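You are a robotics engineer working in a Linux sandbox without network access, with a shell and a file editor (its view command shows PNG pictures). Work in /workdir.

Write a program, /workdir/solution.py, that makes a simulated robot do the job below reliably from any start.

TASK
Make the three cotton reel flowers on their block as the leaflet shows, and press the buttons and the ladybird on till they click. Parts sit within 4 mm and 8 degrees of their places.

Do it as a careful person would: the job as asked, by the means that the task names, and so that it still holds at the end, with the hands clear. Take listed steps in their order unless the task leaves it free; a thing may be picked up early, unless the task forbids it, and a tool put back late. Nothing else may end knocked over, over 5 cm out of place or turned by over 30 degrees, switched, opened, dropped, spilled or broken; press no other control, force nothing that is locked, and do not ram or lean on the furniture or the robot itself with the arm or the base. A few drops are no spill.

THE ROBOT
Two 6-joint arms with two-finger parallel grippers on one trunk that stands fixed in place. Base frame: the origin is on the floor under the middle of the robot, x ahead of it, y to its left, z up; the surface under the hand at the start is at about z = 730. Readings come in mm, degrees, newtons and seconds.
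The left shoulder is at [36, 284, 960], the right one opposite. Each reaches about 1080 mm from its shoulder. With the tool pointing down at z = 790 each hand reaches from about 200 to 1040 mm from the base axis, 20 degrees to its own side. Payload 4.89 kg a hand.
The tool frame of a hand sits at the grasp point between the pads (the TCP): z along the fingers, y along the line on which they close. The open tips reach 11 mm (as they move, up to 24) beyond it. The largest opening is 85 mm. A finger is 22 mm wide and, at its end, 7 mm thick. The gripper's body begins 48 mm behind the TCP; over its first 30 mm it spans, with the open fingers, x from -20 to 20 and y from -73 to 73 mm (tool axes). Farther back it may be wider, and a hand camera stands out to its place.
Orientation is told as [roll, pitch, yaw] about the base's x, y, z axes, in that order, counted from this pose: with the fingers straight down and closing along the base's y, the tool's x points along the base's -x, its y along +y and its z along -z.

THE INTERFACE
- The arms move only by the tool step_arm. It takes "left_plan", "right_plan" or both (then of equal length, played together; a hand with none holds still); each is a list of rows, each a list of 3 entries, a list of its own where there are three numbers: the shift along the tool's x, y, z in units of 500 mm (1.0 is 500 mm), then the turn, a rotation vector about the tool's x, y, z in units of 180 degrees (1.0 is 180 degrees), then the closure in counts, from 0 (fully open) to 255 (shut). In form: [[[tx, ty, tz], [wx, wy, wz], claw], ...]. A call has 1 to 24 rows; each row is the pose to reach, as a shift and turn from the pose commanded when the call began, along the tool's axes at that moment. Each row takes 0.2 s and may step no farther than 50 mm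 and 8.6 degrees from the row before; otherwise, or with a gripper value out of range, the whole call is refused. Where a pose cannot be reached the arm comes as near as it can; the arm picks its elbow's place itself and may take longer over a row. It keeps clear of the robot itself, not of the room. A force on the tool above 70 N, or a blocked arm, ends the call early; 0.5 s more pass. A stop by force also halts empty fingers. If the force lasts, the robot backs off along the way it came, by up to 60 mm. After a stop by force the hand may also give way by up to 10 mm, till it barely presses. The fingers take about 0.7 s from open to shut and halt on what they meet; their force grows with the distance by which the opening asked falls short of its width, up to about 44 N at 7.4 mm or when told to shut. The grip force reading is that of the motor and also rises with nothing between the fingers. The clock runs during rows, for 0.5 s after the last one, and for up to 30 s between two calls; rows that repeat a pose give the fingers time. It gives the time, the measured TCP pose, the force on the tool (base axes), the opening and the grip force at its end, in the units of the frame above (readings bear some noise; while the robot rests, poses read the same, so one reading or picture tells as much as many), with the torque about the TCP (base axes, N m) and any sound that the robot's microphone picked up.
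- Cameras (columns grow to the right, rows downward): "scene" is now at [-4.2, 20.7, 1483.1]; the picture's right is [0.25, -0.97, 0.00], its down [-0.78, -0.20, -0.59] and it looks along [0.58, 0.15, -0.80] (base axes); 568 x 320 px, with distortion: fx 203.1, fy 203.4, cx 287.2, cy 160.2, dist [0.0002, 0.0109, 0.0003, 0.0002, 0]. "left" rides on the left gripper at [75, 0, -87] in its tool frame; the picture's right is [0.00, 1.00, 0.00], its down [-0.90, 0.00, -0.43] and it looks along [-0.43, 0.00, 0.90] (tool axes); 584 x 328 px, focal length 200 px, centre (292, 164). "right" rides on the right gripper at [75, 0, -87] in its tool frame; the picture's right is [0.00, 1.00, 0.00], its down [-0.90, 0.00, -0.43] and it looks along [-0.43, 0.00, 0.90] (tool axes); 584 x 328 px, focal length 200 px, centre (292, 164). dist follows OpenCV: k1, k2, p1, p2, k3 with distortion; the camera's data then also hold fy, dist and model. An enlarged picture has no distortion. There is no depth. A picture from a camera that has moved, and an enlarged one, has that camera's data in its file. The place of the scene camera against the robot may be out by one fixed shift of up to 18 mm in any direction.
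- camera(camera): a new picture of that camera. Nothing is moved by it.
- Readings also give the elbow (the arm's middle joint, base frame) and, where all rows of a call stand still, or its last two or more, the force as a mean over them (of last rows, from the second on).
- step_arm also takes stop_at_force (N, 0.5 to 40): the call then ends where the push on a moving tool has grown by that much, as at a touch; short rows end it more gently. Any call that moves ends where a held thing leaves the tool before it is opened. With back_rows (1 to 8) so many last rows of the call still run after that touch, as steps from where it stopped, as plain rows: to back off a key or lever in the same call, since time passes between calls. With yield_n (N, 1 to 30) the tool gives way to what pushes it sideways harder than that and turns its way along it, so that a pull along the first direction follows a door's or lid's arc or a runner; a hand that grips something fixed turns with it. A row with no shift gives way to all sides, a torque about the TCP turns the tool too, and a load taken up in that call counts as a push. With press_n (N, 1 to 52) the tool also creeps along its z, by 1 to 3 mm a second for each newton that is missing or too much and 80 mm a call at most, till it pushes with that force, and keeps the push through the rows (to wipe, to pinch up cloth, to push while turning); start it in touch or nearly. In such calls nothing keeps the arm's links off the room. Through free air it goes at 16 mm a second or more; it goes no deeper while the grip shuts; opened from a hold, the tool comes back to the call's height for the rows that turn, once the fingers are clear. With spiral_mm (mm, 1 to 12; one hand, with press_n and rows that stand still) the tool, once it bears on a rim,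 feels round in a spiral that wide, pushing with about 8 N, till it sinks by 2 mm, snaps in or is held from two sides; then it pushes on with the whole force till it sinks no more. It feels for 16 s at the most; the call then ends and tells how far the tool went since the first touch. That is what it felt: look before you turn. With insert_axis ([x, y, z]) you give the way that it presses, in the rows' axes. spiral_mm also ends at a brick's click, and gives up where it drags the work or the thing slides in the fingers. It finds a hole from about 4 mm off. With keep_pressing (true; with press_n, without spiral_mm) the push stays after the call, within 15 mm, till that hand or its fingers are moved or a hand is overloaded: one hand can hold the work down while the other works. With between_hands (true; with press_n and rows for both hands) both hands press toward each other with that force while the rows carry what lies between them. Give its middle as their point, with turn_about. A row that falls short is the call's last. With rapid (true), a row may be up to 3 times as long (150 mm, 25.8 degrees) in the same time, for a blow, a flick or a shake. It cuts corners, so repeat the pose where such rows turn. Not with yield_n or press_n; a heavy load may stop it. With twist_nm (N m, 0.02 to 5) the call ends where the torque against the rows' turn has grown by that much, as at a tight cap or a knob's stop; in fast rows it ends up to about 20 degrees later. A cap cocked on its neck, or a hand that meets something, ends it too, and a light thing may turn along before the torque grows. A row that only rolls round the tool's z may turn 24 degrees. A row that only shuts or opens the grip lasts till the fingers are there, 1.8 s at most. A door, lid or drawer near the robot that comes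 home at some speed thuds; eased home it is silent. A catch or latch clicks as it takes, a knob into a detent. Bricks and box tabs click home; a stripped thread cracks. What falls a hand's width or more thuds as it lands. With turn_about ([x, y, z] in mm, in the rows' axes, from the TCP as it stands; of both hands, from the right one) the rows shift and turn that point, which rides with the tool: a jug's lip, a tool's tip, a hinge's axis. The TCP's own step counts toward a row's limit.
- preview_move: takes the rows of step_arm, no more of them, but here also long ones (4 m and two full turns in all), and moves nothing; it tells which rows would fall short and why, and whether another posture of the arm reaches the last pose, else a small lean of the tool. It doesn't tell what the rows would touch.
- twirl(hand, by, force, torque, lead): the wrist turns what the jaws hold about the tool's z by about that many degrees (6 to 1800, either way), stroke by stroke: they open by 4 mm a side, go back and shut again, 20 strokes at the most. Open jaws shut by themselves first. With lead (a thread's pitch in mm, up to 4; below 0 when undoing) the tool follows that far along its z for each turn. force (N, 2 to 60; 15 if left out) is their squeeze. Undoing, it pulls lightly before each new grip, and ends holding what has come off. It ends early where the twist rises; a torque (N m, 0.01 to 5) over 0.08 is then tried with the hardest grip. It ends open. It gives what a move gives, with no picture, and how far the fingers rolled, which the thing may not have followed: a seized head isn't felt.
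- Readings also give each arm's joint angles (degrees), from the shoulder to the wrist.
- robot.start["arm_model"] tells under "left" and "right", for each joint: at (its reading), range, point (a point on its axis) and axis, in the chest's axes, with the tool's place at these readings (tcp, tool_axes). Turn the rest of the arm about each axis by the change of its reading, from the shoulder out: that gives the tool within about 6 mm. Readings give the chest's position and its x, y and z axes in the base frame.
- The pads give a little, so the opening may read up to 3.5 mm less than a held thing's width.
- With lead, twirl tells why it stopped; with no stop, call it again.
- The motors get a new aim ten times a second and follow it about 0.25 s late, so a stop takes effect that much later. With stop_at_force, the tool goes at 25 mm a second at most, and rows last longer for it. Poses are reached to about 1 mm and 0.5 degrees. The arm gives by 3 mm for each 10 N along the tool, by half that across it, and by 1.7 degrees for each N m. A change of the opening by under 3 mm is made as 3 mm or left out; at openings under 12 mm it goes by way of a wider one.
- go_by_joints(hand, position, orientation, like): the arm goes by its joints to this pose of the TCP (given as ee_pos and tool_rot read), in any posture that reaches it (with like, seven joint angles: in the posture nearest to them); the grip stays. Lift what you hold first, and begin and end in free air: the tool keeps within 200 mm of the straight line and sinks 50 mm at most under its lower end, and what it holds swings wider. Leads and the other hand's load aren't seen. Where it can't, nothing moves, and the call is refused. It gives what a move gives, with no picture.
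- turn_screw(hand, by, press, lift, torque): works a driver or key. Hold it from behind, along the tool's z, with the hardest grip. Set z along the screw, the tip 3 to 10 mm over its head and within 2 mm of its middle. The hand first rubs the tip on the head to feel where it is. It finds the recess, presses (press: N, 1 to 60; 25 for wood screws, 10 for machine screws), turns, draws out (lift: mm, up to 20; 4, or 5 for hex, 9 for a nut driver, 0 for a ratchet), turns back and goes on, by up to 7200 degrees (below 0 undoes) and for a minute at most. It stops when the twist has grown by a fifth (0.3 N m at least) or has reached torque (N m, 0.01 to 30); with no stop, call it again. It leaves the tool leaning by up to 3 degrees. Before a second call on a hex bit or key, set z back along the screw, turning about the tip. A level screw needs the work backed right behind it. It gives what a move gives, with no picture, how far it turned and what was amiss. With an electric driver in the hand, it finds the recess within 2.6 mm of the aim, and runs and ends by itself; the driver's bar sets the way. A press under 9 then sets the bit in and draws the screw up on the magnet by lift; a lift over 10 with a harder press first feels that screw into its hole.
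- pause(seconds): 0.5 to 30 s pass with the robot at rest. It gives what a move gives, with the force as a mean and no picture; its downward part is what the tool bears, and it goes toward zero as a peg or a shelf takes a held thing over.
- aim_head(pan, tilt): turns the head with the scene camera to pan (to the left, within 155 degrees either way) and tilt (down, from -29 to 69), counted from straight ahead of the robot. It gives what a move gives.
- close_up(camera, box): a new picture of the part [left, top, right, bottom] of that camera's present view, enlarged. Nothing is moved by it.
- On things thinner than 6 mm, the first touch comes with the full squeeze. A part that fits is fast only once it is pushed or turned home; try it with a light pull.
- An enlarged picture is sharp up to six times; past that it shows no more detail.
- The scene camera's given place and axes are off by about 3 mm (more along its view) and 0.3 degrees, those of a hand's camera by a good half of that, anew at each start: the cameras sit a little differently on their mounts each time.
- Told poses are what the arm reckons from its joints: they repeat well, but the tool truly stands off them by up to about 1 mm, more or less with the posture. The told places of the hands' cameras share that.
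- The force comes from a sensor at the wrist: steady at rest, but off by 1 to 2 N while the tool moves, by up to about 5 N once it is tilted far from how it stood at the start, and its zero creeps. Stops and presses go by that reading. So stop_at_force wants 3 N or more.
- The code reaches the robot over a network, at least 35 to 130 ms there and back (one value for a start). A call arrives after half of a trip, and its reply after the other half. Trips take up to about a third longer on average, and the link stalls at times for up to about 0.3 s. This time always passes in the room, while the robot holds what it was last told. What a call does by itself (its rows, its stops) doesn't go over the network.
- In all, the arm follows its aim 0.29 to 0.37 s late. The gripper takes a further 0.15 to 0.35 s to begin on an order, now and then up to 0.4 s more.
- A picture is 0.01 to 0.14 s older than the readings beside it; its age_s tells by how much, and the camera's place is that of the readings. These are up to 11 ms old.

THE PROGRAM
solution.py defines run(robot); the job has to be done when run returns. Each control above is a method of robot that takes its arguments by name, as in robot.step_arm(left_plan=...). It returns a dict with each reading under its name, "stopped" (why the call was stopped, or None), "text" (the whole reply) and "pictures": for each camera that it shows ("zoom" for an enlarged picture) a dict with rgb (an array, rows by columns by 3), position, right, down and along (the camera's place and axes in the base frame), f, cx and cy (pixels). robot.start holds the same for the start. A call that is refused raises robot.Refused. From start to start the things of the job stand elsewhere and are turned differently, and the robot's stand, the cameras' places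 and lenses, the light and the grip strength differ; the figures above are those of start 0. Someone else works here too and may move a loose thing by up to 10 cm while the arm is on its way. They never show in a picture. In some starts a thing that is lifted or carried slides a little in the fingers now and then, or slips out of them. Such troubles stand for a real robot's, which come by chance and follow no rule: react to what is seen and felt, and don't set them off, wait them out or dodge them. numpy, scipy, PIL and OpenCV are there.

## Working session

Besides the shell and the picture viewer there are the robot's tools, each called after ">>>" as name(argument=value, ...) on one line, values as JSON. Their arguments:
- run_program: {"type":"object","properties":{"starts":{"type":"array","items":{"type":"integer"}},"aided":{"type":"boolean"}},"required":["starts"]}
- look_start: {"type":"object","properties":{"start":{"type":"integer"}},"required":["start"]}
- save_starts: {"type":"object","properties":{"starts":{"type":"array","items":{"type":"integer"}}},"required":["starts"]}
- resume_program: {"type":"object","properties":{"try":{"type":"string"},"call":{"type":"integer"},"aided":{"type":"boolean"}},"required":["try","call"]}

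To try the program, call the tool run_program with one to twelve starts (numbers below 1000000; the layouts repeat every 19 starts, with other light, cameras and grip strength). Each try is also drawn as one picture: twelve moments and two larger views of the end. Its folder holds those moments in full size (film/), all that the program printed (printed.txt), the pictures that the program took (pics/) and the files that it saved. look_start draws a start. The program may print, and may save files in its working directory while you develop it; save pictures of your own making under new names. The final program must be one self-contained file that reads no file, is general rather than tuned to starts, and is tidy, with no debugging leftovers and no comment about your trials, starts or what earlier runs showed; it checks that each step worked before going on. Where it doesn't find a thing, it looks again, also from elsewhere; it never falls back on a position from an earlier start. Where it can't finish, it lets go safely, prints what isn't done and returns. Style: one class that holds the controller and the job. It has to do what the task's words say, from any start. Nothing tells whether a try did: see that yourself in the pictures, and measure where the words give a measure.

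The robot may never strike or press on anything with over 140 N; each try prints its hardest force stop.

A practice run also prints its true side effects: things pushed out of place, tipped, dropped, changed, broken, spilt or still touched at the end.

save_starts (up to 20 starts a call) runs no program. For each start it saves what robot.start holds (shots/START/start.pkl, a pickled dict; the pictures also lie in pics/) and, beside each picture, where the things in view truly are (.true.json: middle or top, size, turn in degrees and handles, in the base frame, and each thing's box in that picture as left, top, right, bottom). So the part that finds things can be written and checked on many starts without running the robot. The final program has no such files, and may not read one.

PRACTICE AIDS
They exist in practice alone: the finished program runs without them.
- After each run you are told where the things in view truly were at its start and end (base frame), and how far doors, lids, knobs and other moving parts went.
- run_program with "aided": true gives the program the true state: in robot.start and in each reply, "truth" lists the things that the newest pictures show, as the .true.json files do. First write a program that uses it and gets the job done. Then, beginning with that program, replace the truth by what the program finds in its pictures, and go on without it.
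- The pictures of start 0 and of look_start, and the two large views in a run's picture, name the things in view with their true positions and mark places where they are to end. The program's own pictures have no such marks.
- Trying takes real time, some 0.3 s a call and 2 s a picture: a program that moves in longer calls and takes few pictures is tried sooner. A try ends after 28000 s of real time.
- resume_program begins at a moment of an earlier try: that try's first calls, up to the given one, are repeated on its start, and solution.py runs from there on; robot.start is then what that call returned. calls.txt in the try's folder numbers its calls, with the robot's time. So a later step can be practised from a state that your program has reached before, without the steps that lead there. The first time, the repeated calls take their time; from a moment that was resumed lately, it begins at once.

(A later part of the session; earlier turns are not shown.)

View /workdir/pics/a.png

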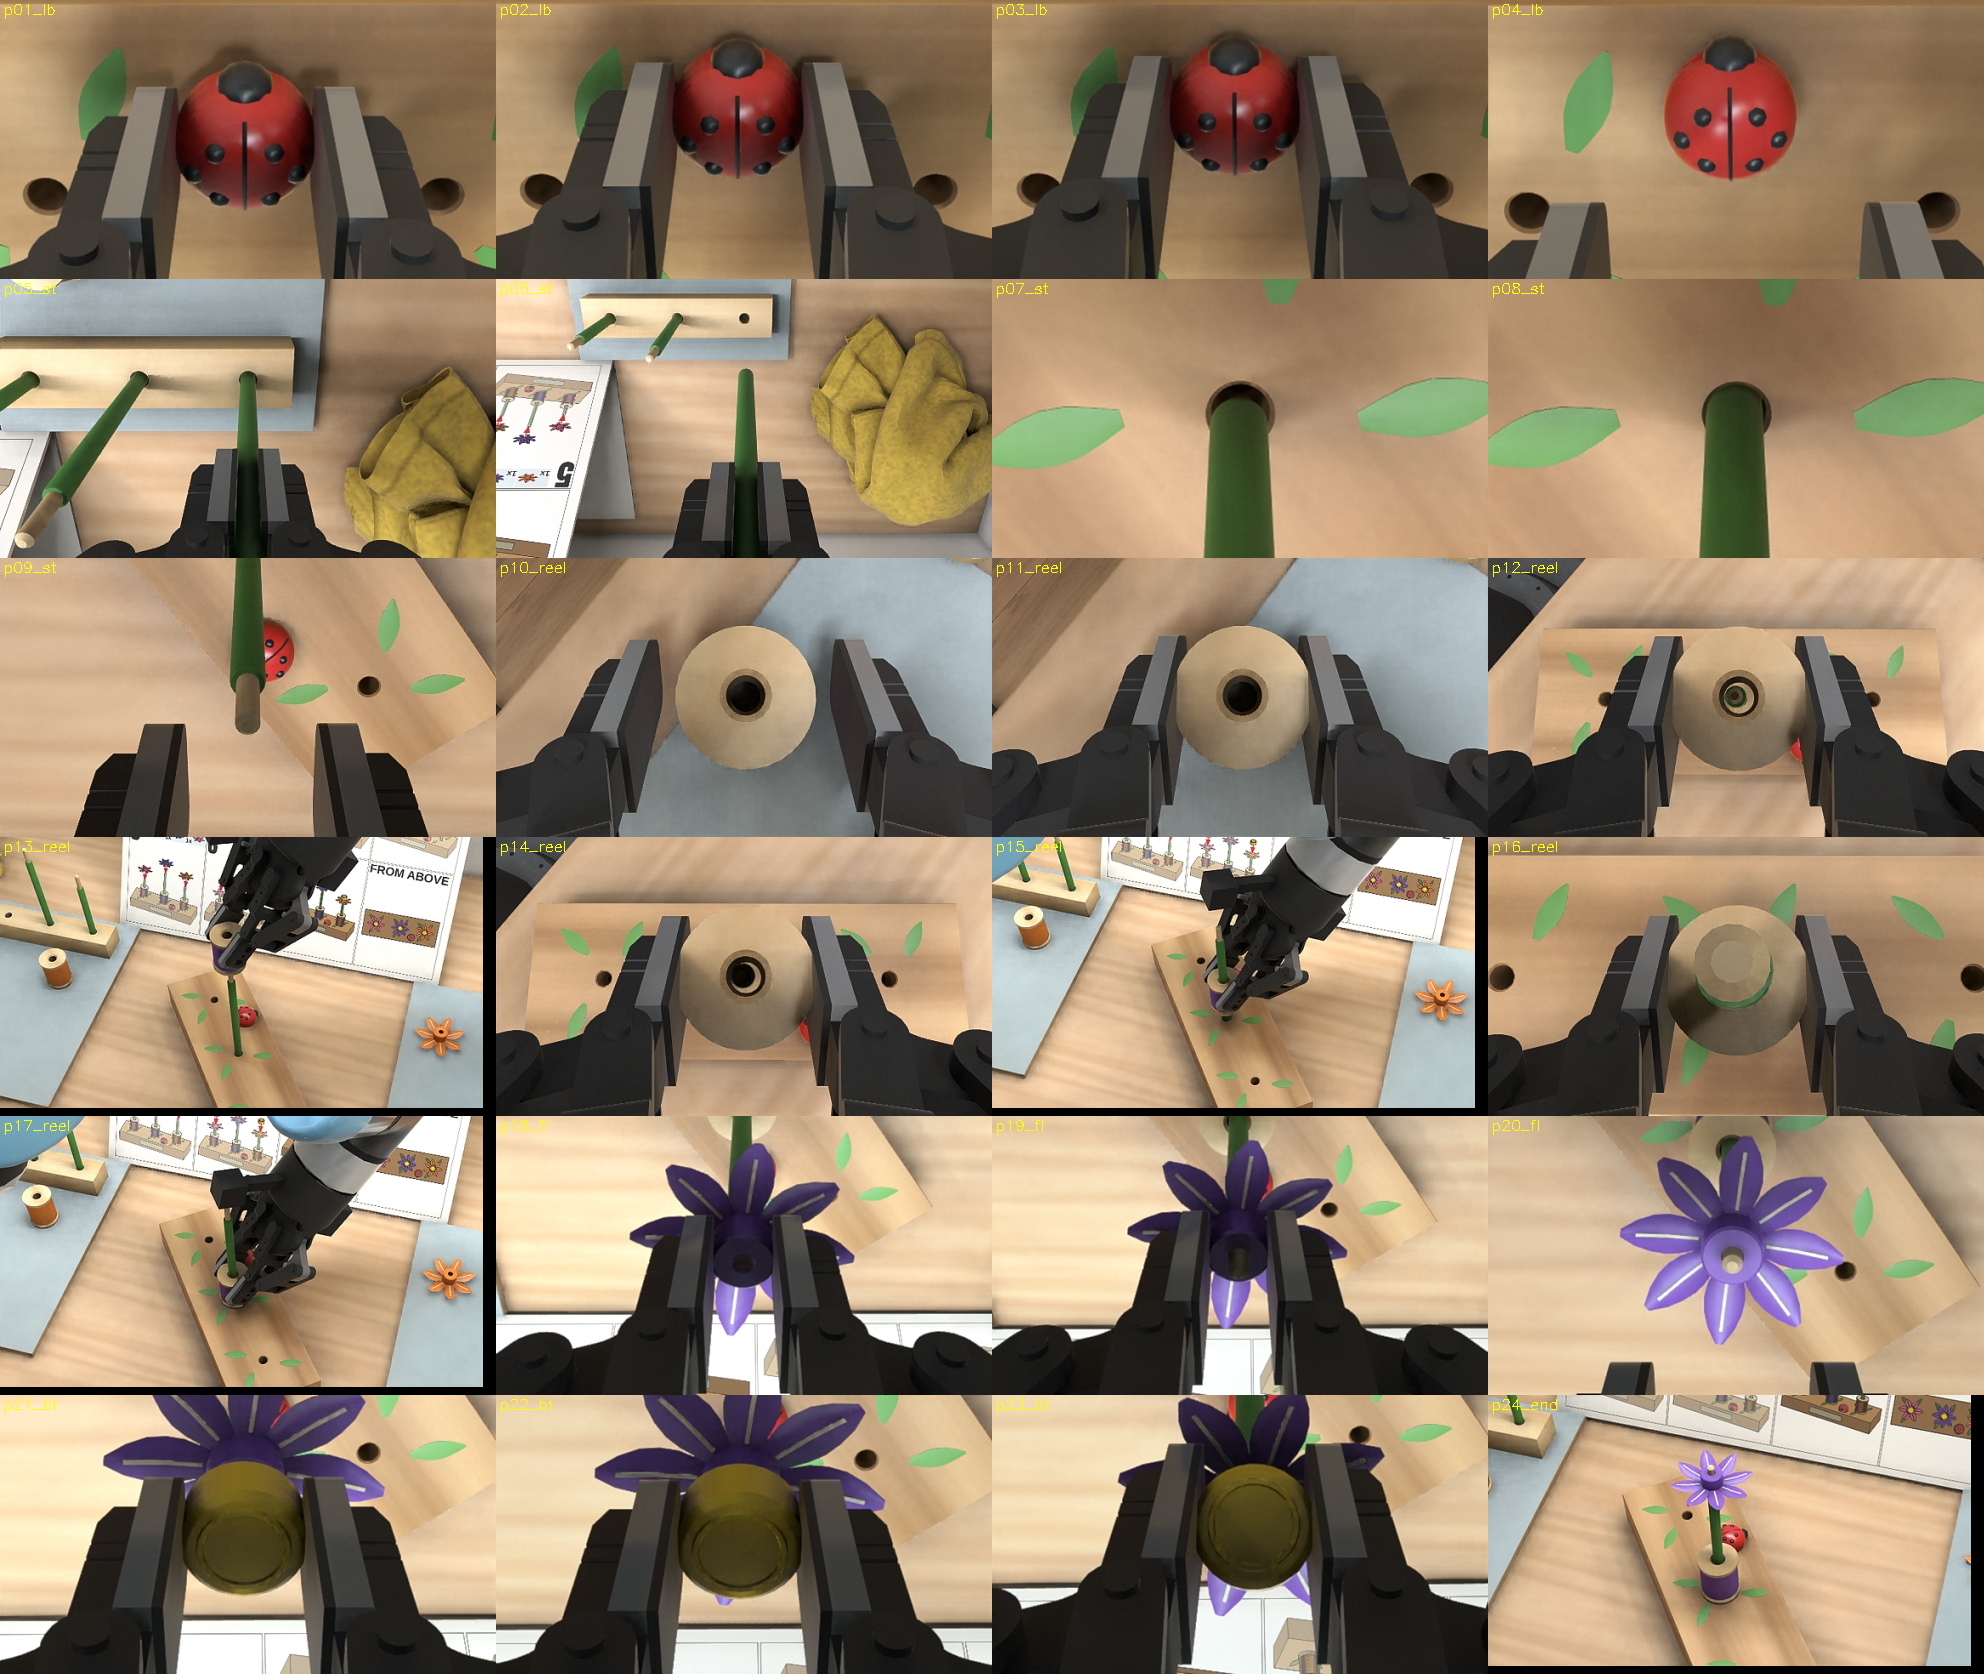

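```bash
cd /workdir && ls && cat dev1.py && cat geo.py
```

```text
all_truth.txt
cal.py
cal0.pkl
cal2.py
cal3.py
dev0.py
dev1.py
g2.py
geo.py
mont.py
pics
runs
shots
solution.py
start0
import numpy as np, cv2, pickle
from scipy.spatial.transform import Rotation as Rot
R0=np.diag([-1.,1,-1])
LOG=open('log.txt','w')
def log(*a): print(*a,file=LOG,flush=True)
def rpy2R(r): return Rot.from_euler('xyz',r,degrees=True).as_matrix()@R0
def R2rpy(R): return Rot.from_matrix(R@R0).as_euler('xyz',degrees=True)
def toolR(yaw,pitch=0): return Rot.from_euler('z',yaw,degrees=True).as_matrix()@Rot.from_euler('y',pitch,degrees=True).as_matrix()@R0
def cl(w): return int(round(255*(1-w/85)))
class D:
    def __init__(s,robot):
        s.r=robot; s.s=robot.start; s.claw={'left':0,'right':0}; s.truth=robot.start.get('truth',[]); s.out=[]
    def pose(s,h): return np.array(s.s[h+'_ee_pos'],float),rpy2R(s.s[h+'_tool_rot'])
    def rep(s,h,tag):
        log(tag,h,s.s['clock'],s.s[h+'_ee_pos'],s.s[h+'_tool_rot'],'F',s.s[h+'_contact_force'],'op',s.s[h+'_opening'],s.s[h+'_gripper_force'],'stop:',s.s['stopped'],[l for l in s.s['text'].split('\n') if not l.startswith(('left','right','chest','head','clock'))])
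    def move(s,h,p=None,R=None,w=None,step=45,astep=8,hold=0,**kw):
        p0,Ra=s.pose(h)
        p=p0 if p is None else np.array(p,float); R=Ra if R is None else R
        if w is not None: s.claw[h]=cl(w)
        d=Ra.T@(p-p0); wv=Rot.from_matrix(Ra.T@R).as_rotvec(degrees=True)
        n=int(max(1,np.ceil(np.linalg.norm(d)/step),np.ceil(np.linalg.norm(wv)/astep)))
        rows=[[list(d*(i+1)/n/500),list(wv*(i+1)/n/180),s.claw[h]] for i in range(n)]
        if n>24:
            s.s=s.r.step_arm(**{h+'_plan':rows[:24]},**kw)
            if s.s['stopped']: s.rep(h,'part'); return s.s
            return s.move(h,p,R,step=step,astep=astep,**kw)
        s.s=s.r.step_arm(**{h+'_plan':(rows+[rows[-1]]*hold)[:24]},**kw)
        s.rep(h,f'move {np.round(p,1)} {kw}')
        return s.s
    def grip(s,h,w,n=4,**kw):
        s.claw[h]=cl(w); s.s=s.r.step_arm(**{h+'_plan':[[[0,0,0],[0,0,0],s.claw[h]]]*n},**kw); s.rep(h,f'grip {w} {kw}')
    def cam(s,h):
        p,R=s.pose(h)
        return dict(position=p+R@[75,0,-87],right=R@[0,1,0],down=R@[-.903,0,-.43],along=R@[-.43,0,.903],f=200.1,cx=292,cy=164)
    def proj(s,c,P):
        d=np.array(P,float)-c['position']; z=d@c['along']
        return np.array([c['cx']+c['f']*(d@c['right'])/z,c['cy']+c['f']*(d@c['down'])/z]),z
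    def zoom(s,h,P,half,tag=''):
        c=s.cam(h) if h!='scene' else s.r.start['pictures']['scene']
        (u,v),z=s.proj(c,P); r=half*c['f']/z
        box=[max(0,u-r*1.78),max(0,v-r),min(584 if h!='scene' else 568,u+r*1.78),min(328 if h!='scene' else 320,v+r)]
        r=s.r.close_up(camera=h,box=[float(b) for b in box]); z=r['pictures']['zoom']
        s.truth=r.get('truth',[])
        if 'left_ee_pos' in r: s.s=r
        s.out.append(dict(tag=tag,pic=z,hand=h,state={k:v for k,v in s.s.items() if k!='pictures'},truth=s.truth)); cv2.imwrite(f'p{len(s.out):02d}_{tag}.png',z['rgb'][...,::-1])
        pickle.dump(s.out,open('out.pkl','wb'))
        return z
    def T(s,name): return [t for t in s.r.start['truth'] if t['name']==name]
    def C(s,name,i=0): return np.array(s.T(name)[i]['centre'],float)
import pickle,numpy as np,cv2,sys
from scipy.optimize import least_squares
from scipy.spatial.transform import Rotation as Rot
from scipy import ndimage as ndi
np.set_printoptions(suppress=True,linewidth=200,precision=2)
R0=np.diag([-1.,1,-1])
def rpy2R(r): return Rot.from_euler('xyz',r,degrees=True).as_matrix()@R0
al=np.array([-75,0,157.5]);al/=np.linalg.norm(al)
MOUNT=np.c_[[0,1,0],np.cross(al,[0,1,0]),al]
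class V:
    def __init__(s,o,cal=np.zeros(6)):
        p=o['pic'];h=o['hand'];s.rgb=p['rgb'];s.f=p['f'];s.c=np.array([p['cx'],p['cy']])-.5
        s.R=np.c_[p['right'],p['down'],p['along']]@MOUNT.T; s.p=np.array(o['state'][h+'_ee_pos']); s.set(cal)
    def set(s,cal):
        s.o=s.p+s.R@(np.array([75,0,-87.3])+cal[:3]); s.A=s.R@Rot.from_rotvec(cal[3:6],degrees=True).as_matrix()@MOUNT; return s
    def proj(s,P):
        q=(P-s.o)@s.A; return q[...,:2]/q[...,2:]*s.f+s.c
    def ray(s,uv):
        uv=np.asarray(uv,float); return np.concatenate([(uv-s.c)/s.f,np.ones(uv.shape[:-1]+(1,))],-1)@s.A.T
    def plane(s,uv,z):
        d=s.ray(uv); return s.o+d*((z-s.o[2])/d[...,2:])
def blobs(v,m,z):
    n,lab,st,c=cv2.connectedComponentsWithStats(m.astype(np.uint8)); out=[]
    for i in range(1,n):
        x,y,w,h,a=st[i]
        if a<20 or x==0 or y==0 or x+w==m.shape[1] or y+h==m.shape[0]: continue
        vv,uu=np.nonzero(lab==i); P=v.plane(np.c_[uu,vv],z); wg=((P-v.o)@v.A[:,2])**3
        C=wg@P/wg.sum(); out.append((v.proj(C),wg.sum()/v.f**2/(v.o[2]-z),C))
    return out
LEAF=np.array([[x+dx,dy,0] for x in(-82,0,82) for dx,dy in((-17.6,20.9),(15.7,22.6),(-13.4,-24.0))])
def calib(obs,B,yaw):
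    vs=[V(o) for o in obs]; data=[]
    for v in vs:
        im=v.rgb.astype(np.float32)+4; g=cv2.GaussianBlur(np.log(im[...,1]/im[...,0]),(0,0),0.7)
        L=blobs(v,(g>0)&(im[...,1]>im[...,2]*1.1)&(im.max(2)>45),766); Am=np.median([l[1] for l in L])
        W=LEAF@Rot.from_euler('z',yaw,degrees=True).as_matrix().T+B
        for uv,A,C in L:
            j=np.argmin(np.linalg.norm(W-C,axis=1))
            if np.linalg.norm(W[j]-C)<8 and .93*Am<A<1.07*Am: data.append((v,uv,j))
    def res(x):
        for v in vs: v.set(x)
        W=LEAF@Rot.from_euler('z',x[9],degrees=True).as_matrix().T+x[6:9]
        return np.r_[np.ravel([(v.plane(uv,x[8])-W[j])[:2] for v,uv,j in data]),x[:3]*.1,x[3:6]*1]
    r=least_squares(res,np.r_[np.zeros(6),B,yaw],loss='soft_l1',f_scale=.3); res(r.x)
    return r.x,vs,np.sqrt(np.mean(r.fun[:-6]**2))
def rect(v,C,Rm,half,s=10,z=0):
    g=np.arange(-half,half,1/s)+.5/s; X,Y=np.meshgrid(g,-g); uv=v.proj(C+np.stack([X,Y,X*0+z],-1)@Rm.T).astype(np.float32)
    return cv2.remap(v.rgb[...,::-1].copy(),uv[...,0],uv[...,1],cv2.INTER_CUBIC)
if __name__=='__main__':
    out=pickle.load(open('runs/008_start0/out.pkl','rb')); cals={}
    for h in('left','right'):
        x,vs,e=calib([o for o in out if o['tag']=='block' and o['hand']==h],np.array([452,192,766.]),37); print(h,x,e); cals[h]=x
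        Rb=Rot.from_euler('z',x[9],degrees=True).as_matrix(); H=[];G=[]
        for v in vs:
            im=v.rgb.astype(np.float32)+4
            for uv,A,C in blobs(v,im[...,0]<.55*cv2.medianBlur(v.rgb[...,0].copy(),61),x[8]):
                if 40<A<90: H.append(np.r_[((C-x[6:9])@Rb)[:2],A])
            y=np.log(im[...,1]/im[...,2]); y-=cv2.blur(y,(41,41))
            for uv,A,C in blobs(v,(cv2.GaussianBlur(y,(0,0),.7)>.2)&(im[...,0]>im[...,1]),x[8]+3):
                q=((C-x[6:9])@Rb)[:2]
                if np.linalg.norm(q-[41,-24])<8: G.append(np.r_[q,A])
        H=np.array(H)
        for k in(-82,0,82): print('  hole',H[abs(H[:,0]-k)<5].mean(0),H[abs(H[:,0]-k)<5].std(0))
        print('  peg',np.array(G).tolist().__len__(),np.mean(G,0),np.std(G,0))
    pickle.dump(cals,open('cal0.pkl','wb'))
```

```bash
cd /workdir && cat solution.py | tail -90 && cat g2.py && cat mont.py && head -c 6000 all_truth.txt
```

```text
LOG=open('log.txt','w')
def log(*a): print(*a,file=LOG,flush=True)
def rpy2R(r): return Rot.from_euler('xyz',r,degrees=True).as_matrix()@R0
def R2rpy(R): return Rot.from_matrix(R@R0).as_euler('xyz',degrees=True)
def toolR(yaw,pitch=0): return Rot.from_euler('z',yaw,degrees=True).as_matrix()@Rot.from_euler('y',pitch,degrees=True).as_matrix()@R0
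def cl(w): return int(round(255*(1-w/85)))
class D:
    def __init__(s,robot):
        s.r=robot; s.s=robot.start; s.claw={'left':0,'right':0}; s.truth=robot.start.get('truth',[]); s.out=[]
    def pose(s,h): return np.array(s.s[h+'_ee_pos'],float),rpy2R(s.s[h+'_tool_rot'])
    def rep(s,h,tag):
        log(tag,h,s.s['clock'],s.s[h+'_ee_pos'],s.s[h+'_tool_rot'],'F',s.s[h+'_contact_force'],'op',s.s[h+'_opening'],s.s[h+'_gripper_force'],'stop:',s.s['stopped'],[l for l in s.s['text'].split('\n') if not l.startswith(('left','right','chest','head','clock'))])
    def move(s,h,p=None,R=None,w=None,step=45,astep=8,hold=0,**kw):
        p0,Ra=s.pose(h)
        p=p0 if p is None else np.array(p,float); R=Ra if R is None else R
        if w is not None: s.claw[h]=cl(w)
        d=Ra.T@(p-p0); wv=Rot.from_matrix(Ra.T@R).as_rotvec(degrees=True)
        n=int(max(1,np.ceil(np.linalg.norm(d)/step),np.ceil(np.linalg.norm(wv)/astep)))
        rows=[[list(d*(i+1)/n/500),list(wv*(i+1)/n/180),s.claw[h]] for i in range(n)]
        if n>24:
            s.s=s.r.step_arm(**{h+'_plan':rows[:24]},**kw)
            if s.s['stopped']: s.rep(h,'part'); return s.s
            return s.move(h,p,R,step=step,astep=astep,**kw)
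        s.s=s.r.step_arm(**{h+'_plan':(rows+[rows[-1]]*hold)[:24]},**kw)
        s.rep(h,f'move {np.round(p,1)} {kw}')
        return s.s
    def grip(s,h,w,n=4,**kw):
        s.claw[h]=cl(w); s.s=s.r.step_arm(**{h+'_plan':[[[0,0,0],[0,0,0],s.claw[h]]]*n},**kw); s.rep(h,f'grip {w} {kw}')
    def cam(s,h):
        p,R=s.pose(h)
        return dict(position=p+R@[75,0,-87],right=R@[0,1,0],down=R@[-.903,0,-.43],along=R@[-.43,0,.903],f=200.1,cx=292,cy=164)
    def proj(s,c,P):
        d=np.array(P,float)-c['position']; z=d@c['along']
        return np.array([c['cx']+c['f']*(d@c['right'])/z,c['cy']+c['f']*(d@c['down'])/z]),z
    def zoom(s,h,P,half,tag=''):
        c=s.cam(h) if h!='scene' else s.r.start['pictures']['scene']
        (u,v),z=s.proj(c,P); r=half*c['f']/z
        box=[max(0,u-r*1.78),max(0,v-r),min(584 if h!='scene' else 568,u+r*1.78),min(328 if h!='scene' else 320,v+r)]
        r=s.r.close_up(camera=h,box=[float(b) for b in box]); z=r['pictures']['zoom']
        s.truth=r.get('truth',[])
        if 'left_ee_pos' in r: s.s=r
        s.out.append(dict(tag=tag,pic=z,hand=h,state={k:v for k,v in s.s.items() if k!='pictures'},truth=s.truth)); cv2.imwrite(f'p{len(s.out):02d}_{tag}.png',z['rgb'][...,::-1])
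        pickle.dump(s.out,open('out.pkl','wb'))
        return z
    def T(s,name): return [t for t in s.r.start['truth'] if t['name']==name]
    def C(s,name,i=0): return np.array(s.T(name)[i]['centre'],float)
def run(robot):
    d=D(robot)
    B=np.array([452,191.8,766.2]); Rb=Rot.from_euler('z',36.8,degrees=True).as_matrix()
    def go(h,p,R,w=None):
        d.move(h,p,R,w=w,hold=2); d.move(h,p,R,hold=1)
    def carry(h,p,R,z):
        q,Rq=d.pose(h); d.move(h,[q[0],q[1],z],Rq); d.move(h,[p[0],p[1],z],R); go(h,p,R)
    def down(h,dz,F,step=1):
        p,R=d.pose(h); d.move(h,p-[0,0,dz],R,step=step,stop_at_force=F)
    def press(h,Fs):
        for F in Fs:
            d.s=robot.step_arm(**{h+'_plan':[[[0,0,0],[0,0,0],d.claw[h]]]*8},press_n=F); d.rep(h,f'press {F}')
            if 'click' in d.s['text']: log(d.s['text'],list(d.s.keys())); break
    def tr(n):
        r=robot.camera(camera='scene'); log('TRUTH',[(t['name'],t['centre'],t['yaw'],t['tilt'],t['foot_top_z']) for t in r['truth'] if n in t['name']])
    d.move('left',[400,500,1080],toolR(0))
    h='right'; R=toolR(38+90)
    d.move(h,[473,15.9,830],R,w=35); go(h,[473,15.9,763.5],R); d.grip(h,0)
    P=B+Rb@[41,-24,0]; R=toolR(36.8+90)
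    carry(h,P+[0,0,25.5+9],R,830); d.zoom(h,P+[0,0,10],25,'lb')
    down(h,12,5); d.zoom(h,P+[0,0,10],25,'lb'); press(h,[10,20,30,40,50]); d.zoom(h,P+[0,0,10],25,'lb'); d.grip(h,35); d.move(h,P+[0,0,100],R); d.zoom(h,P+[0,0,10],25,'lb')
    d.move(h,[500,-250,1000],toolR(0)); tr('lady')
    h='left'; R=toolR(0)
    d.move(h,[585,538,960],R,w=22); go(h,[585,538,913-38],R); d.grip(h,0); d.zoom(h,[585,538,810],60,'st')
    d.move(h,[585,538,1050],R); d.zoom(h,[585,538,1050-80],60,'st')
    carry(h,B+[0,0,131+4],R,1050); d.zoom(h,B,20,'st')
    down(h,10,4); down(h,30,6,2); d.zoom(h,B,20,'st'); press(h,[15]); d.grip(h,22); d.move(h,B+[0,0,190],R); d.zoom(h,B+[0,0,130],30,'st'); tr('long')
    # reel, camera high
    R=toolR(180+36.8-90-180,38)
    log('R',R)
    R=toolR(-53.2,38); c=np.array([362,501,738+30]); 
    d.move(h,[362,501,1000],R,w=46); go(h,c-R@[0,0,10],R); d.zoom(h,c,35,'reel'); d.grip(h,0); d.zoom(h,c,35,'reel')
    carry(h,B+[0,0,150+30]-R@[0,0,10],R,1000); d.zoom(h,B+[0,0,180],35,'reel'); d.zoom('scene',B+[0,0,150],130,'reel')
    down(h,20,4); d.zoom(h,B+[0,0,160],35,'reel'); down(h,105,6,4.5); d.zoom('scene',B+[0,0,90],130,'reel'); d.zoom(h,B+[0,0,50],35,'reel'); down(h,30,6,2); d.zoom('scene',B+[0,0,90],130,'reel')
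    d.grip(h,46); p,_=d.pose(h); d.move(h,p-R@[0,0,50],R); d.move(h,p-R@[0,0,50]+[0,0,220],R); d.move(h,[400,500,1080],toolR(0)); tr('purple c'); tr('long')
    h='right'; R=toolR(0)
    d.move(h,[432,-168,830],R,w=26); go(h,[432,-168,768],R); d.grip(h,0)
    T=[t for t in robot.camera(camera='scene')['truth'] if 'long' in t['name']][0]; top=T['foot_top_z'][1]
    carry(h,[B[0],B[1],top+30+3],R,1000); d.zoom(h,[B[0],B[1],top+10],35,'fl')
    down(h,24,4); d.zoom(h,[B[0],B[1],top-10],35,'fl'); d.grip(h,26); d.move(h,[B[0],B[1],1000],R); d.zoom(h,[B[0],B[1],top-10],35,'fl'); tr('purple t')
    d.move(h,[373.4,14.7,1000],R,w=32); go(h,[373.4,14.7,763.5],R); d.grip(h,0)
    carry(h,[B[0],B[1],top+25.5+3],R,1000); d.zoom(h,[B[0],B[1],top+5],25,'bt')
    down(h,12,5); d.zoom(h,[B[0],B[1],top],25,'bt'); press(h,[10,20,30,40,50]); d.zoom(h,[B[0],B[1],top],25,'bt'); d.grip(h,32); d.move(h,[B[0],B[1],1000],R); d.move(h,[500,-250,1000],R); tr('')
    d.zoom('scene',B+[0,0,90],100,'end')
from geo import *
out=pickle.load(open('runs/008_start0/out.pkl','rb')); cal=pickle.load(open('cal0.pkl','rb'))['right']
S=[V(o,cal) for o in out if o['tag']=='side']
th=np.linspace(0,2*np.pi,48,endpoint=False); N=np.c_[np.cos(th),np.sin(th)]
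def rev(prof): return np.array([[r*np.cos(t),r*np.sin(t),z] for r,z in prof for t in th])
def chroma(v):
    im=cv2.GaussianBlur(v.rgb.astype(np.float32),(0,0),.7)+6; return np.log(im[...,0]/im[...,1]),np.log(im[...,2]/im[...,1])
def big(m):
    lab,n=ndi.label(m); i=np.argmax(np.bincount(lab.ravel())[1:])+1; return lab==i
def sup(m):
    vv,uu=np.nonzero(m); return (np.c_[uu,vv]@N.T).max(0)+.5
# button
H=[sup(big(chroma(v)[1]<-.62)) if k>1 else sup(big(chroma(v)[1]<-.9)) for k,v in enumerate(S[8:12])]
f=lambda x:np.concatenate([((v.proj(rev([(x[3],0),(x[3],x[4]),(x[5],x[6])])+x[:3])@N.T).max(0)-h) for v,h in zip(S[8:12],H)])
r=least_squares(f,[373,15,738,11,8.5,9.5,10.5],loss='soft_l1'); print('button',r.x,np.abs(r.fun).mean())
# ladybird
H=[sup(big(chroma(v)[0]>.7)) for v in S[:4]]
f=lambda x:np.concatenate([((v.proj(rev([(x[3],0),(x[3],x[4]),(x[5],x[6]),(x[7],x[8]),(x[9],x[10])])+x[:3])@N.T).max(0)-h) for v,h in zip(S[:4],H)])
r=least_squares(f,[474,15,738,12.5,5.5,11,10,8,12.7,3,14.2],loss='soft_l1'); print('lady',r.x,np.abs(r.fun).mean()); LB=r.x[:3]
Rl=Rot.from_euler('z',38,degrees=True).as_matrix(); rays=[]
for v in S[:4]+[V(o,cal) for o in out if o['tag']=='pre'][:0]:
    m=big(chroma(v)[0]>.7); holes=ndi.binary_fill_holes(m)&~m
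    lab,n=ndi.label(holes)
    for i in range(1,n+1):
        vv,uu=np.nonzero(lab==i)
        if 300<len(uu)<900 and np.ptp(uu)<45 and np.ptp(vv)<45: d=v.ray([uu.mean(),vv.mean()]); rays.append(((v.o-LB)@Rl,d@Rl/np.linalg.norm(d),np.sqrt(len(uu)/np.pi)*np.linalg.norm(v.o-LB)/v.f))
for g in [(5,-4),(-5,-4),(8.5,2),(-8.5,2),(4,6.5),(-4,6.5)]:
    g=np.array([*g,12.]); sel=[(o,d,rr) for o,d,rr in rays if np.linalg.norm(np.cross(g-o,d))<3]
    A=sum(np.eye(3)-np.outer(d,d) for o,d,_ in sel); b=sum((np.eye(3)-np.outer(d,d))@o for o,d,_ in sel)
    print('spot',len(sel),np.linalg.lstsq(A,b,rcond=None)[0],np.mean([s[2] for s in sel]))
# flower tips
ims=[rect(S[2],LB,Rl,17,13,11),rect(S[3],LB,Rl,17,13,6)]
C=np.array([551,-23,738.]); tips=[]
for v in S[4:8]:
    m=ndi.binary_fill_holes(big(chroma(v)[0]>.3)); c=max(cv2.findContours(m.astype(np.uint8),0,1)[0],key=len)[:,0]
    P=v.plane(c,744)-C; rr=np.hypot(P[:,0],P[:,1]); an=np.degrees(np.arctan2(P[:,1],P[:,0]))
    for k in range(7):
        s=abs((an+24-k*360/7+180)%360-180)<12
        if s.any(): i=np.argsort(-rr*s)[:5]; tips.append((v,c[i].mean(0),k))
f=lambda x:np.concatenate([v.proj(np.array([x[0]+x[3]*np.cos(np.radians(x[4]+k*360/7)),x[1]+x[3]*np.sin(np.radians(x[4]+k*360/7)),x[2]]))-uv for v,uv,k in tips])
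r=least_squares(f,[551,-23,744,29,-24],loss='soft_l1'); print('tips',r.x,np.abs(r.fun).mean())
Rf=Rot.from_euler('z',r.x[4],degrees=True).as_matrix(); C[:2]=r.x[:2]
ims.append(rect(S[6],C,Rf,34,6.5,3.5))
ims=[cv2.resize(i,(442,442)) for i in ims]
for im,half in zip(ims,(17,17,34)):
    for g in range(-30,31,5):
        k=int(221+g*221/half); cv2.line(im,(k,0),(k,442),(255,255,255) if g else (0,255,0),1); cv2.line(im,(0,k),(442,k),(255,255,255) if g else (0,255,0),1)
cv2.imwrite('pics/a.png',np.hstack(ims))
import sys,cv2,numpy as np
# usage: mont.py out cols scale files...
out,cols,sc=sys.argv[1],int(sys.argv[2]),float(sys.argv[3])
ims=[]
for f in sys.argv[4:]:
    im=cv2.imread(f); im=cv2.resize(im,None,fx=sc,fy=sc,interpolation=cv2.INTER_CUBIC if sc>1 else cv2.INTER_AREA)
    cv2.putText(im,f.split('/')[-1][:-4],(3,14),0,0.5,(0,255,255),1)
    ims.append(im)
H=max(i.shape[0] for i in ims);W=max(i.shape[1] for i in ims)
ims=[cv2.copyMakeBorder(i,0,H-i.shape[0],0,W-i.shape[1],0) for i in ims]
while len(ims)%cols: ims.append(ims[0]*0)
cv2.imwrite(out,np.vstack([np.hstack(ims[i:i+cols]) for i in range(0,len(ims),cols)]))
=== start 0
[522.1, 204.0, 1053.6] [564.4, -216.1, 994.5] [0.0, 0.0, 0.0] [0.0, 0.0, 0.0] [0.1, 0.0, 960.1] [14.2, 53.5] (320, 568, 3) 203.1 (328, 584, 3) 200.1
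   flower block [452.0, 192.0, 751.0] [250.0, 88.0, 42.0] 37.0 0 [730.0, 772.0]
   flower leaflet [726.0, 200.0, 863.0] [420.0, 193.0, 265.0] -90.0 0 [730.0, 995.0]
   long green stem [585.0, 538.0, 828.0] [8.0, 8.0, 169.0] 90.0 0 [744.0, 913.0]
   medium green stem [585.0, 480.0, 814.0] [8.0, 8.0, 141.0] 90.0 0 [744.0, 885.0]
   orange cotton reel [521.0, 444.0, 758.0] [32.0, 30.0, 40.0] 92.0 0 [738.0, 778.0]
   orange tin flower [551.0, -23.0, 744.0] [56.0, 57.0, 12.0] -15.0 0 [738.0, 750.0]
   petal board [490.0, -80.0, 734.0] [200.0, 280.0, 8.0] -90.0 0 [730.0, 738.0]
   pink cotton reel [385.0, 597.0, 754.0] [32.0, 30.0, 40.0] 36.0 18 [728.0, 779.0]
   pink tin flower [688.0, -98.0, 736.0] [58.0, 52.0, 12.0] -139.0 0 [730.0, 742.0]
   purple cotton reel [362.0, 501.0, 758.0] [32.0, 30.0, 40.0] -24.0 0 [738.0, 778.0]
   purple tin flower [432.0, -168.0, 744.0] [58.0, 58.0, 12.0] -97.0 0 [738.0, 750.0]
   short green stem [585.0, 422.0, 801.0] [8.0, 8.0, 114.0] 90.0 0 [744.0, 858.0]
   wooden ladybird [474.0, 15.0, 745.0] [25.0, 28.0, 15.0] 38.0 0 [738.0, 753.0]
   yellow button [373.0, 15.0, 743.0] [22.0, 22.0, 11.0] -180.0 0 [738.0, 749.0]
   yellow button [584.0, -195.0, 735.0] [22.0, 22.0, 11.0] 44.0 0 [730.0, 741.0]
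   yellow button [689.0, -195.0, 735.0] [22.0, 22.0, 11.0] 102.0 0 [730.0, 741.0]
=== start 1
[635.6, 211.9, 1033.6] [642.2, -315.5, 1049.6] [0.0, 0.0, 0.0] [0.0, 0.0, 0.0] [0.0, -0.0, 959.9] [11.3, 53.9] (320, 568, 3) 230.3 (328, 584, 3) 200.1
   flower block [465.0, 153.0, 751.0] [250.0, 88.0, 42.0] -98.0 0 [730.0, 772.0]
   flower leaflet [717.0, 147.0, 863.0] [420.0, 193.0, 265.0] -89.0 0 [730.0, 995.0]
   long green stem [568.0, 482.0, 828.0] [8.0, 8.0, 169.0] 91.0 0 [744.0, 913.0]
   medium green stem [569.0, 424.0, 814.0] [8.0, 8.0, 141.0] 91.0 0 [744.0, 885.0]
   orange cotton reel [354.0, 391.0, 758.0] [32.0, 30.0, 40.0] -158.0 0 [738.0, 778.0]
   orange tin flower [563.0, -53.0, 744.0] [56.0, 57.0, 12.0] -110.0 0 [738.0, 750.0]
   pink cotton reel [518.0, 442.0, 758.0] [32.0, 30.0, 40.0] 85.0 0 [738.0, 778.0]
   pink tin flower [635.0, -229.0, 742.0] [58.0, 52.0, 12.0] -8.0 21 [725.0, 760.0]
   purple cotton reel [505.0, 493.0, 758.0] [32.0, 30.0, 40.0] 77.0 0 [738.0, 778.0]
   purple tin flower [507.0, -244.0, 742.0] [58.0, 58.0, 12.0] -148.0 20 [722.0, 761.0]
   short green stem [570.0, 366.0, 801.0] [8.0, 8.0, 114.0] 91.0 0 [744.0, 858.0]
   stem board [474.0, 422.0, 747.0] [200.0, 280.0, 34.0] -89.0 0 [730.0, 764.0]
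   wooden ladybird [432.0, -32.0, 743.0] [25.0, 28.0, 15.0] 61.0 28 [728.0, 757.0]
   yellow button [367.0, -73.0, 743.0] [22.0, 22.0, 11.0] 59.0 0 [738.0, 749.0]
   yellow button [560.0, -123.0, 743.0] [22.0, 22.0, 11.0] -130.0 0 [738.0, 749.0]
   yellow button [611.0, -115.0, 743.0] [22.0, 22.0, 11.0] -97.0 0 [738.0, 749.0]
=== start 2
[545.6, 130.1, 1060.9] [535.3, -311.0, 987.3] [0.0, 0.0, 0.1] [0.0, 0.0, 0.1] [-0.1, 0.1, 960.0] [9.6, 52.3] (320, 568, 3) 213.2 (328, 584, 3) 200.1
   flower block [508.0, 80.0, 751.0] [250.0, 88.0, 42.0] 33.0 0 [730.0, 772.0]
   flower leaflet [776.0, 100.0, 863.0] [420.0, 193.0, 265.0] -90.0 0 [730.0, 995.0]
   long green stem [635.0, 438.0, 828.0] [8.0, 8.0, 169.0] 90.0 0 [744.0, 913.0]
   medium green stem [635.0, 380.0, 814.0] [8.0, 8.0, 141.0] 90.0 0 [744.0, 885.0]
   orange cotton reel [530.0, 456.0, 758.0] [32.0, 30.0, 40.0] 100.0 0 [738.0, 778.0]
   orange tin flower [625.0, -131.0, 744.0] [56.0, 57.0, 12.0] 90.0 0 [738.0, 750.0]
   petal board [540.0, -180.0, 734.0] [200.0, 280.0, 8.0] -90.0 0 [730.0, 738.0]
   pink cotton reel [553.0, 401.0, 758.0] [32.0, 30.0, 40.0] -46.0 0 [738.0, 778.0]
   pink tin flower [656.0, -293.0, 740.0] [58.0, 52.0, 12.0] 178.0 16 [727.0, 753.0]
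   purple cotton reel [561.0, 526.0, 750.0] [32.0, 30.0, 40.0] 171.0 0 [730.0, 770.0]
   purple tin flower [507.0, -265.0, 744.0] [58.0, 58.0, 12.0] 62.0 0 [738.0, 750.0]
   short green stem [635.0, 322.0, 801.0] [8.0, 8.0, 114.0] 90.0 0 [744.0, 858.0]
   wooden ladybird [465.0, -75.0, 743.0] [25.0, 28.0, 15.0] -169.0 34 [728.0, 759.0]
   yellow button [385.0, -74.0, 735.0] [22.0, 22.0, 11.0] -80.0 0 [730.0, 741.0]
   yellow button [470.0, -142.0, 743.0] [22.0, 22.0, 11.0] -147.0 0 [738.0, 749.0]
   yellow button [721.0, -179.0, 735.0] [22.0, 22.0, 11.0] -68.0 0 [730.0, 741.0]
=== start 3
[566.7, 239.2, 1020.9] [559.0, -242.8, 1001.0] [0.0, 0.0, 0.0] [0.0, -0.1, -0.1] [0.0, 0.2, 960.0] [19.0, 52.0] (320, 568, 3) 221.9 (328, 584, 3) 200.1
   flower block [556.0, 203.0, 751.0] [250.0, 88.0, 42.0] 104.0 0 [730.0, 772.0]
   flower leaflet [776.0, 200.0, 863.0] [420.0, 193.0, 265.0] -90.0 0 [730.0, 995.0]
   long green stem [635.0, 538.0, 828.0] [8.0, 8.0, 169.0] 90.0 0 [744.0, 913.0]
   medium green stem [635.0, 480.0, 814.0] [8.0, 8.0, 141.0] 90.0 0 [744.0, 885.0]
   orange cotton reel [462.0, 628.0, 750.0] [32.0, 30.0, 40.0] -24.0 0 [730.0, 770.0]
   orange tin flower [561.0, -34.0, 744.0] [56.0, 57.0, 12.0] -113.0 0 [738.0, 750.0]
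   petal board [540.0, -80.0, 734.0] [200.0, 280.0, 8.0] -90.0 0 [730.0, 738.0]
   pink cotton reel [551.0, 616.0, 745.0] [32.0, 30.0, 40.0] 168.0 90 [730.0, 760.0]
   pink tin flower [591.0, -184.0, 743.0] [58.0, 52.0, 12.0] 5.0 24 [726.0, 760.0]
   purple cotton reel [407.0, 534.0, 758.0] [32.0, 30.0, 40.0] 49.0 0 [738.0, 778.0]
   purple tin flower [449.0, -76.0, 744.0] [58.0, 58.0, 12.0] 31.0 0 [738.0, 750.0]
   short green stem [635.0, 422.0, 801.0] [8.0, 8.0, 114.0] 90.0 0 [744.0, 858.0]
   wooden ladybird [634.0, 27.0, 743.0] [25.0, 28.0, 15.0] 85.0 28 [730.0, 756.0]
   yellow button [424.0, -185.0, 741.0] [22.0, 22.0, 11.0] 93.0 40 [730.0, 753.0]
   yellow button [451.0, 12.0, 743.0] [22.0, 22.0, 11.0] -67.0 0 [738.0, 749.0]
   yellow button [633.0, -58.0, 743.0] [22.0, 22.0, 11.0] -168.0 0 [738.0, 749.0]
=== start 4
[554.5, 81.1, 1053.3
```

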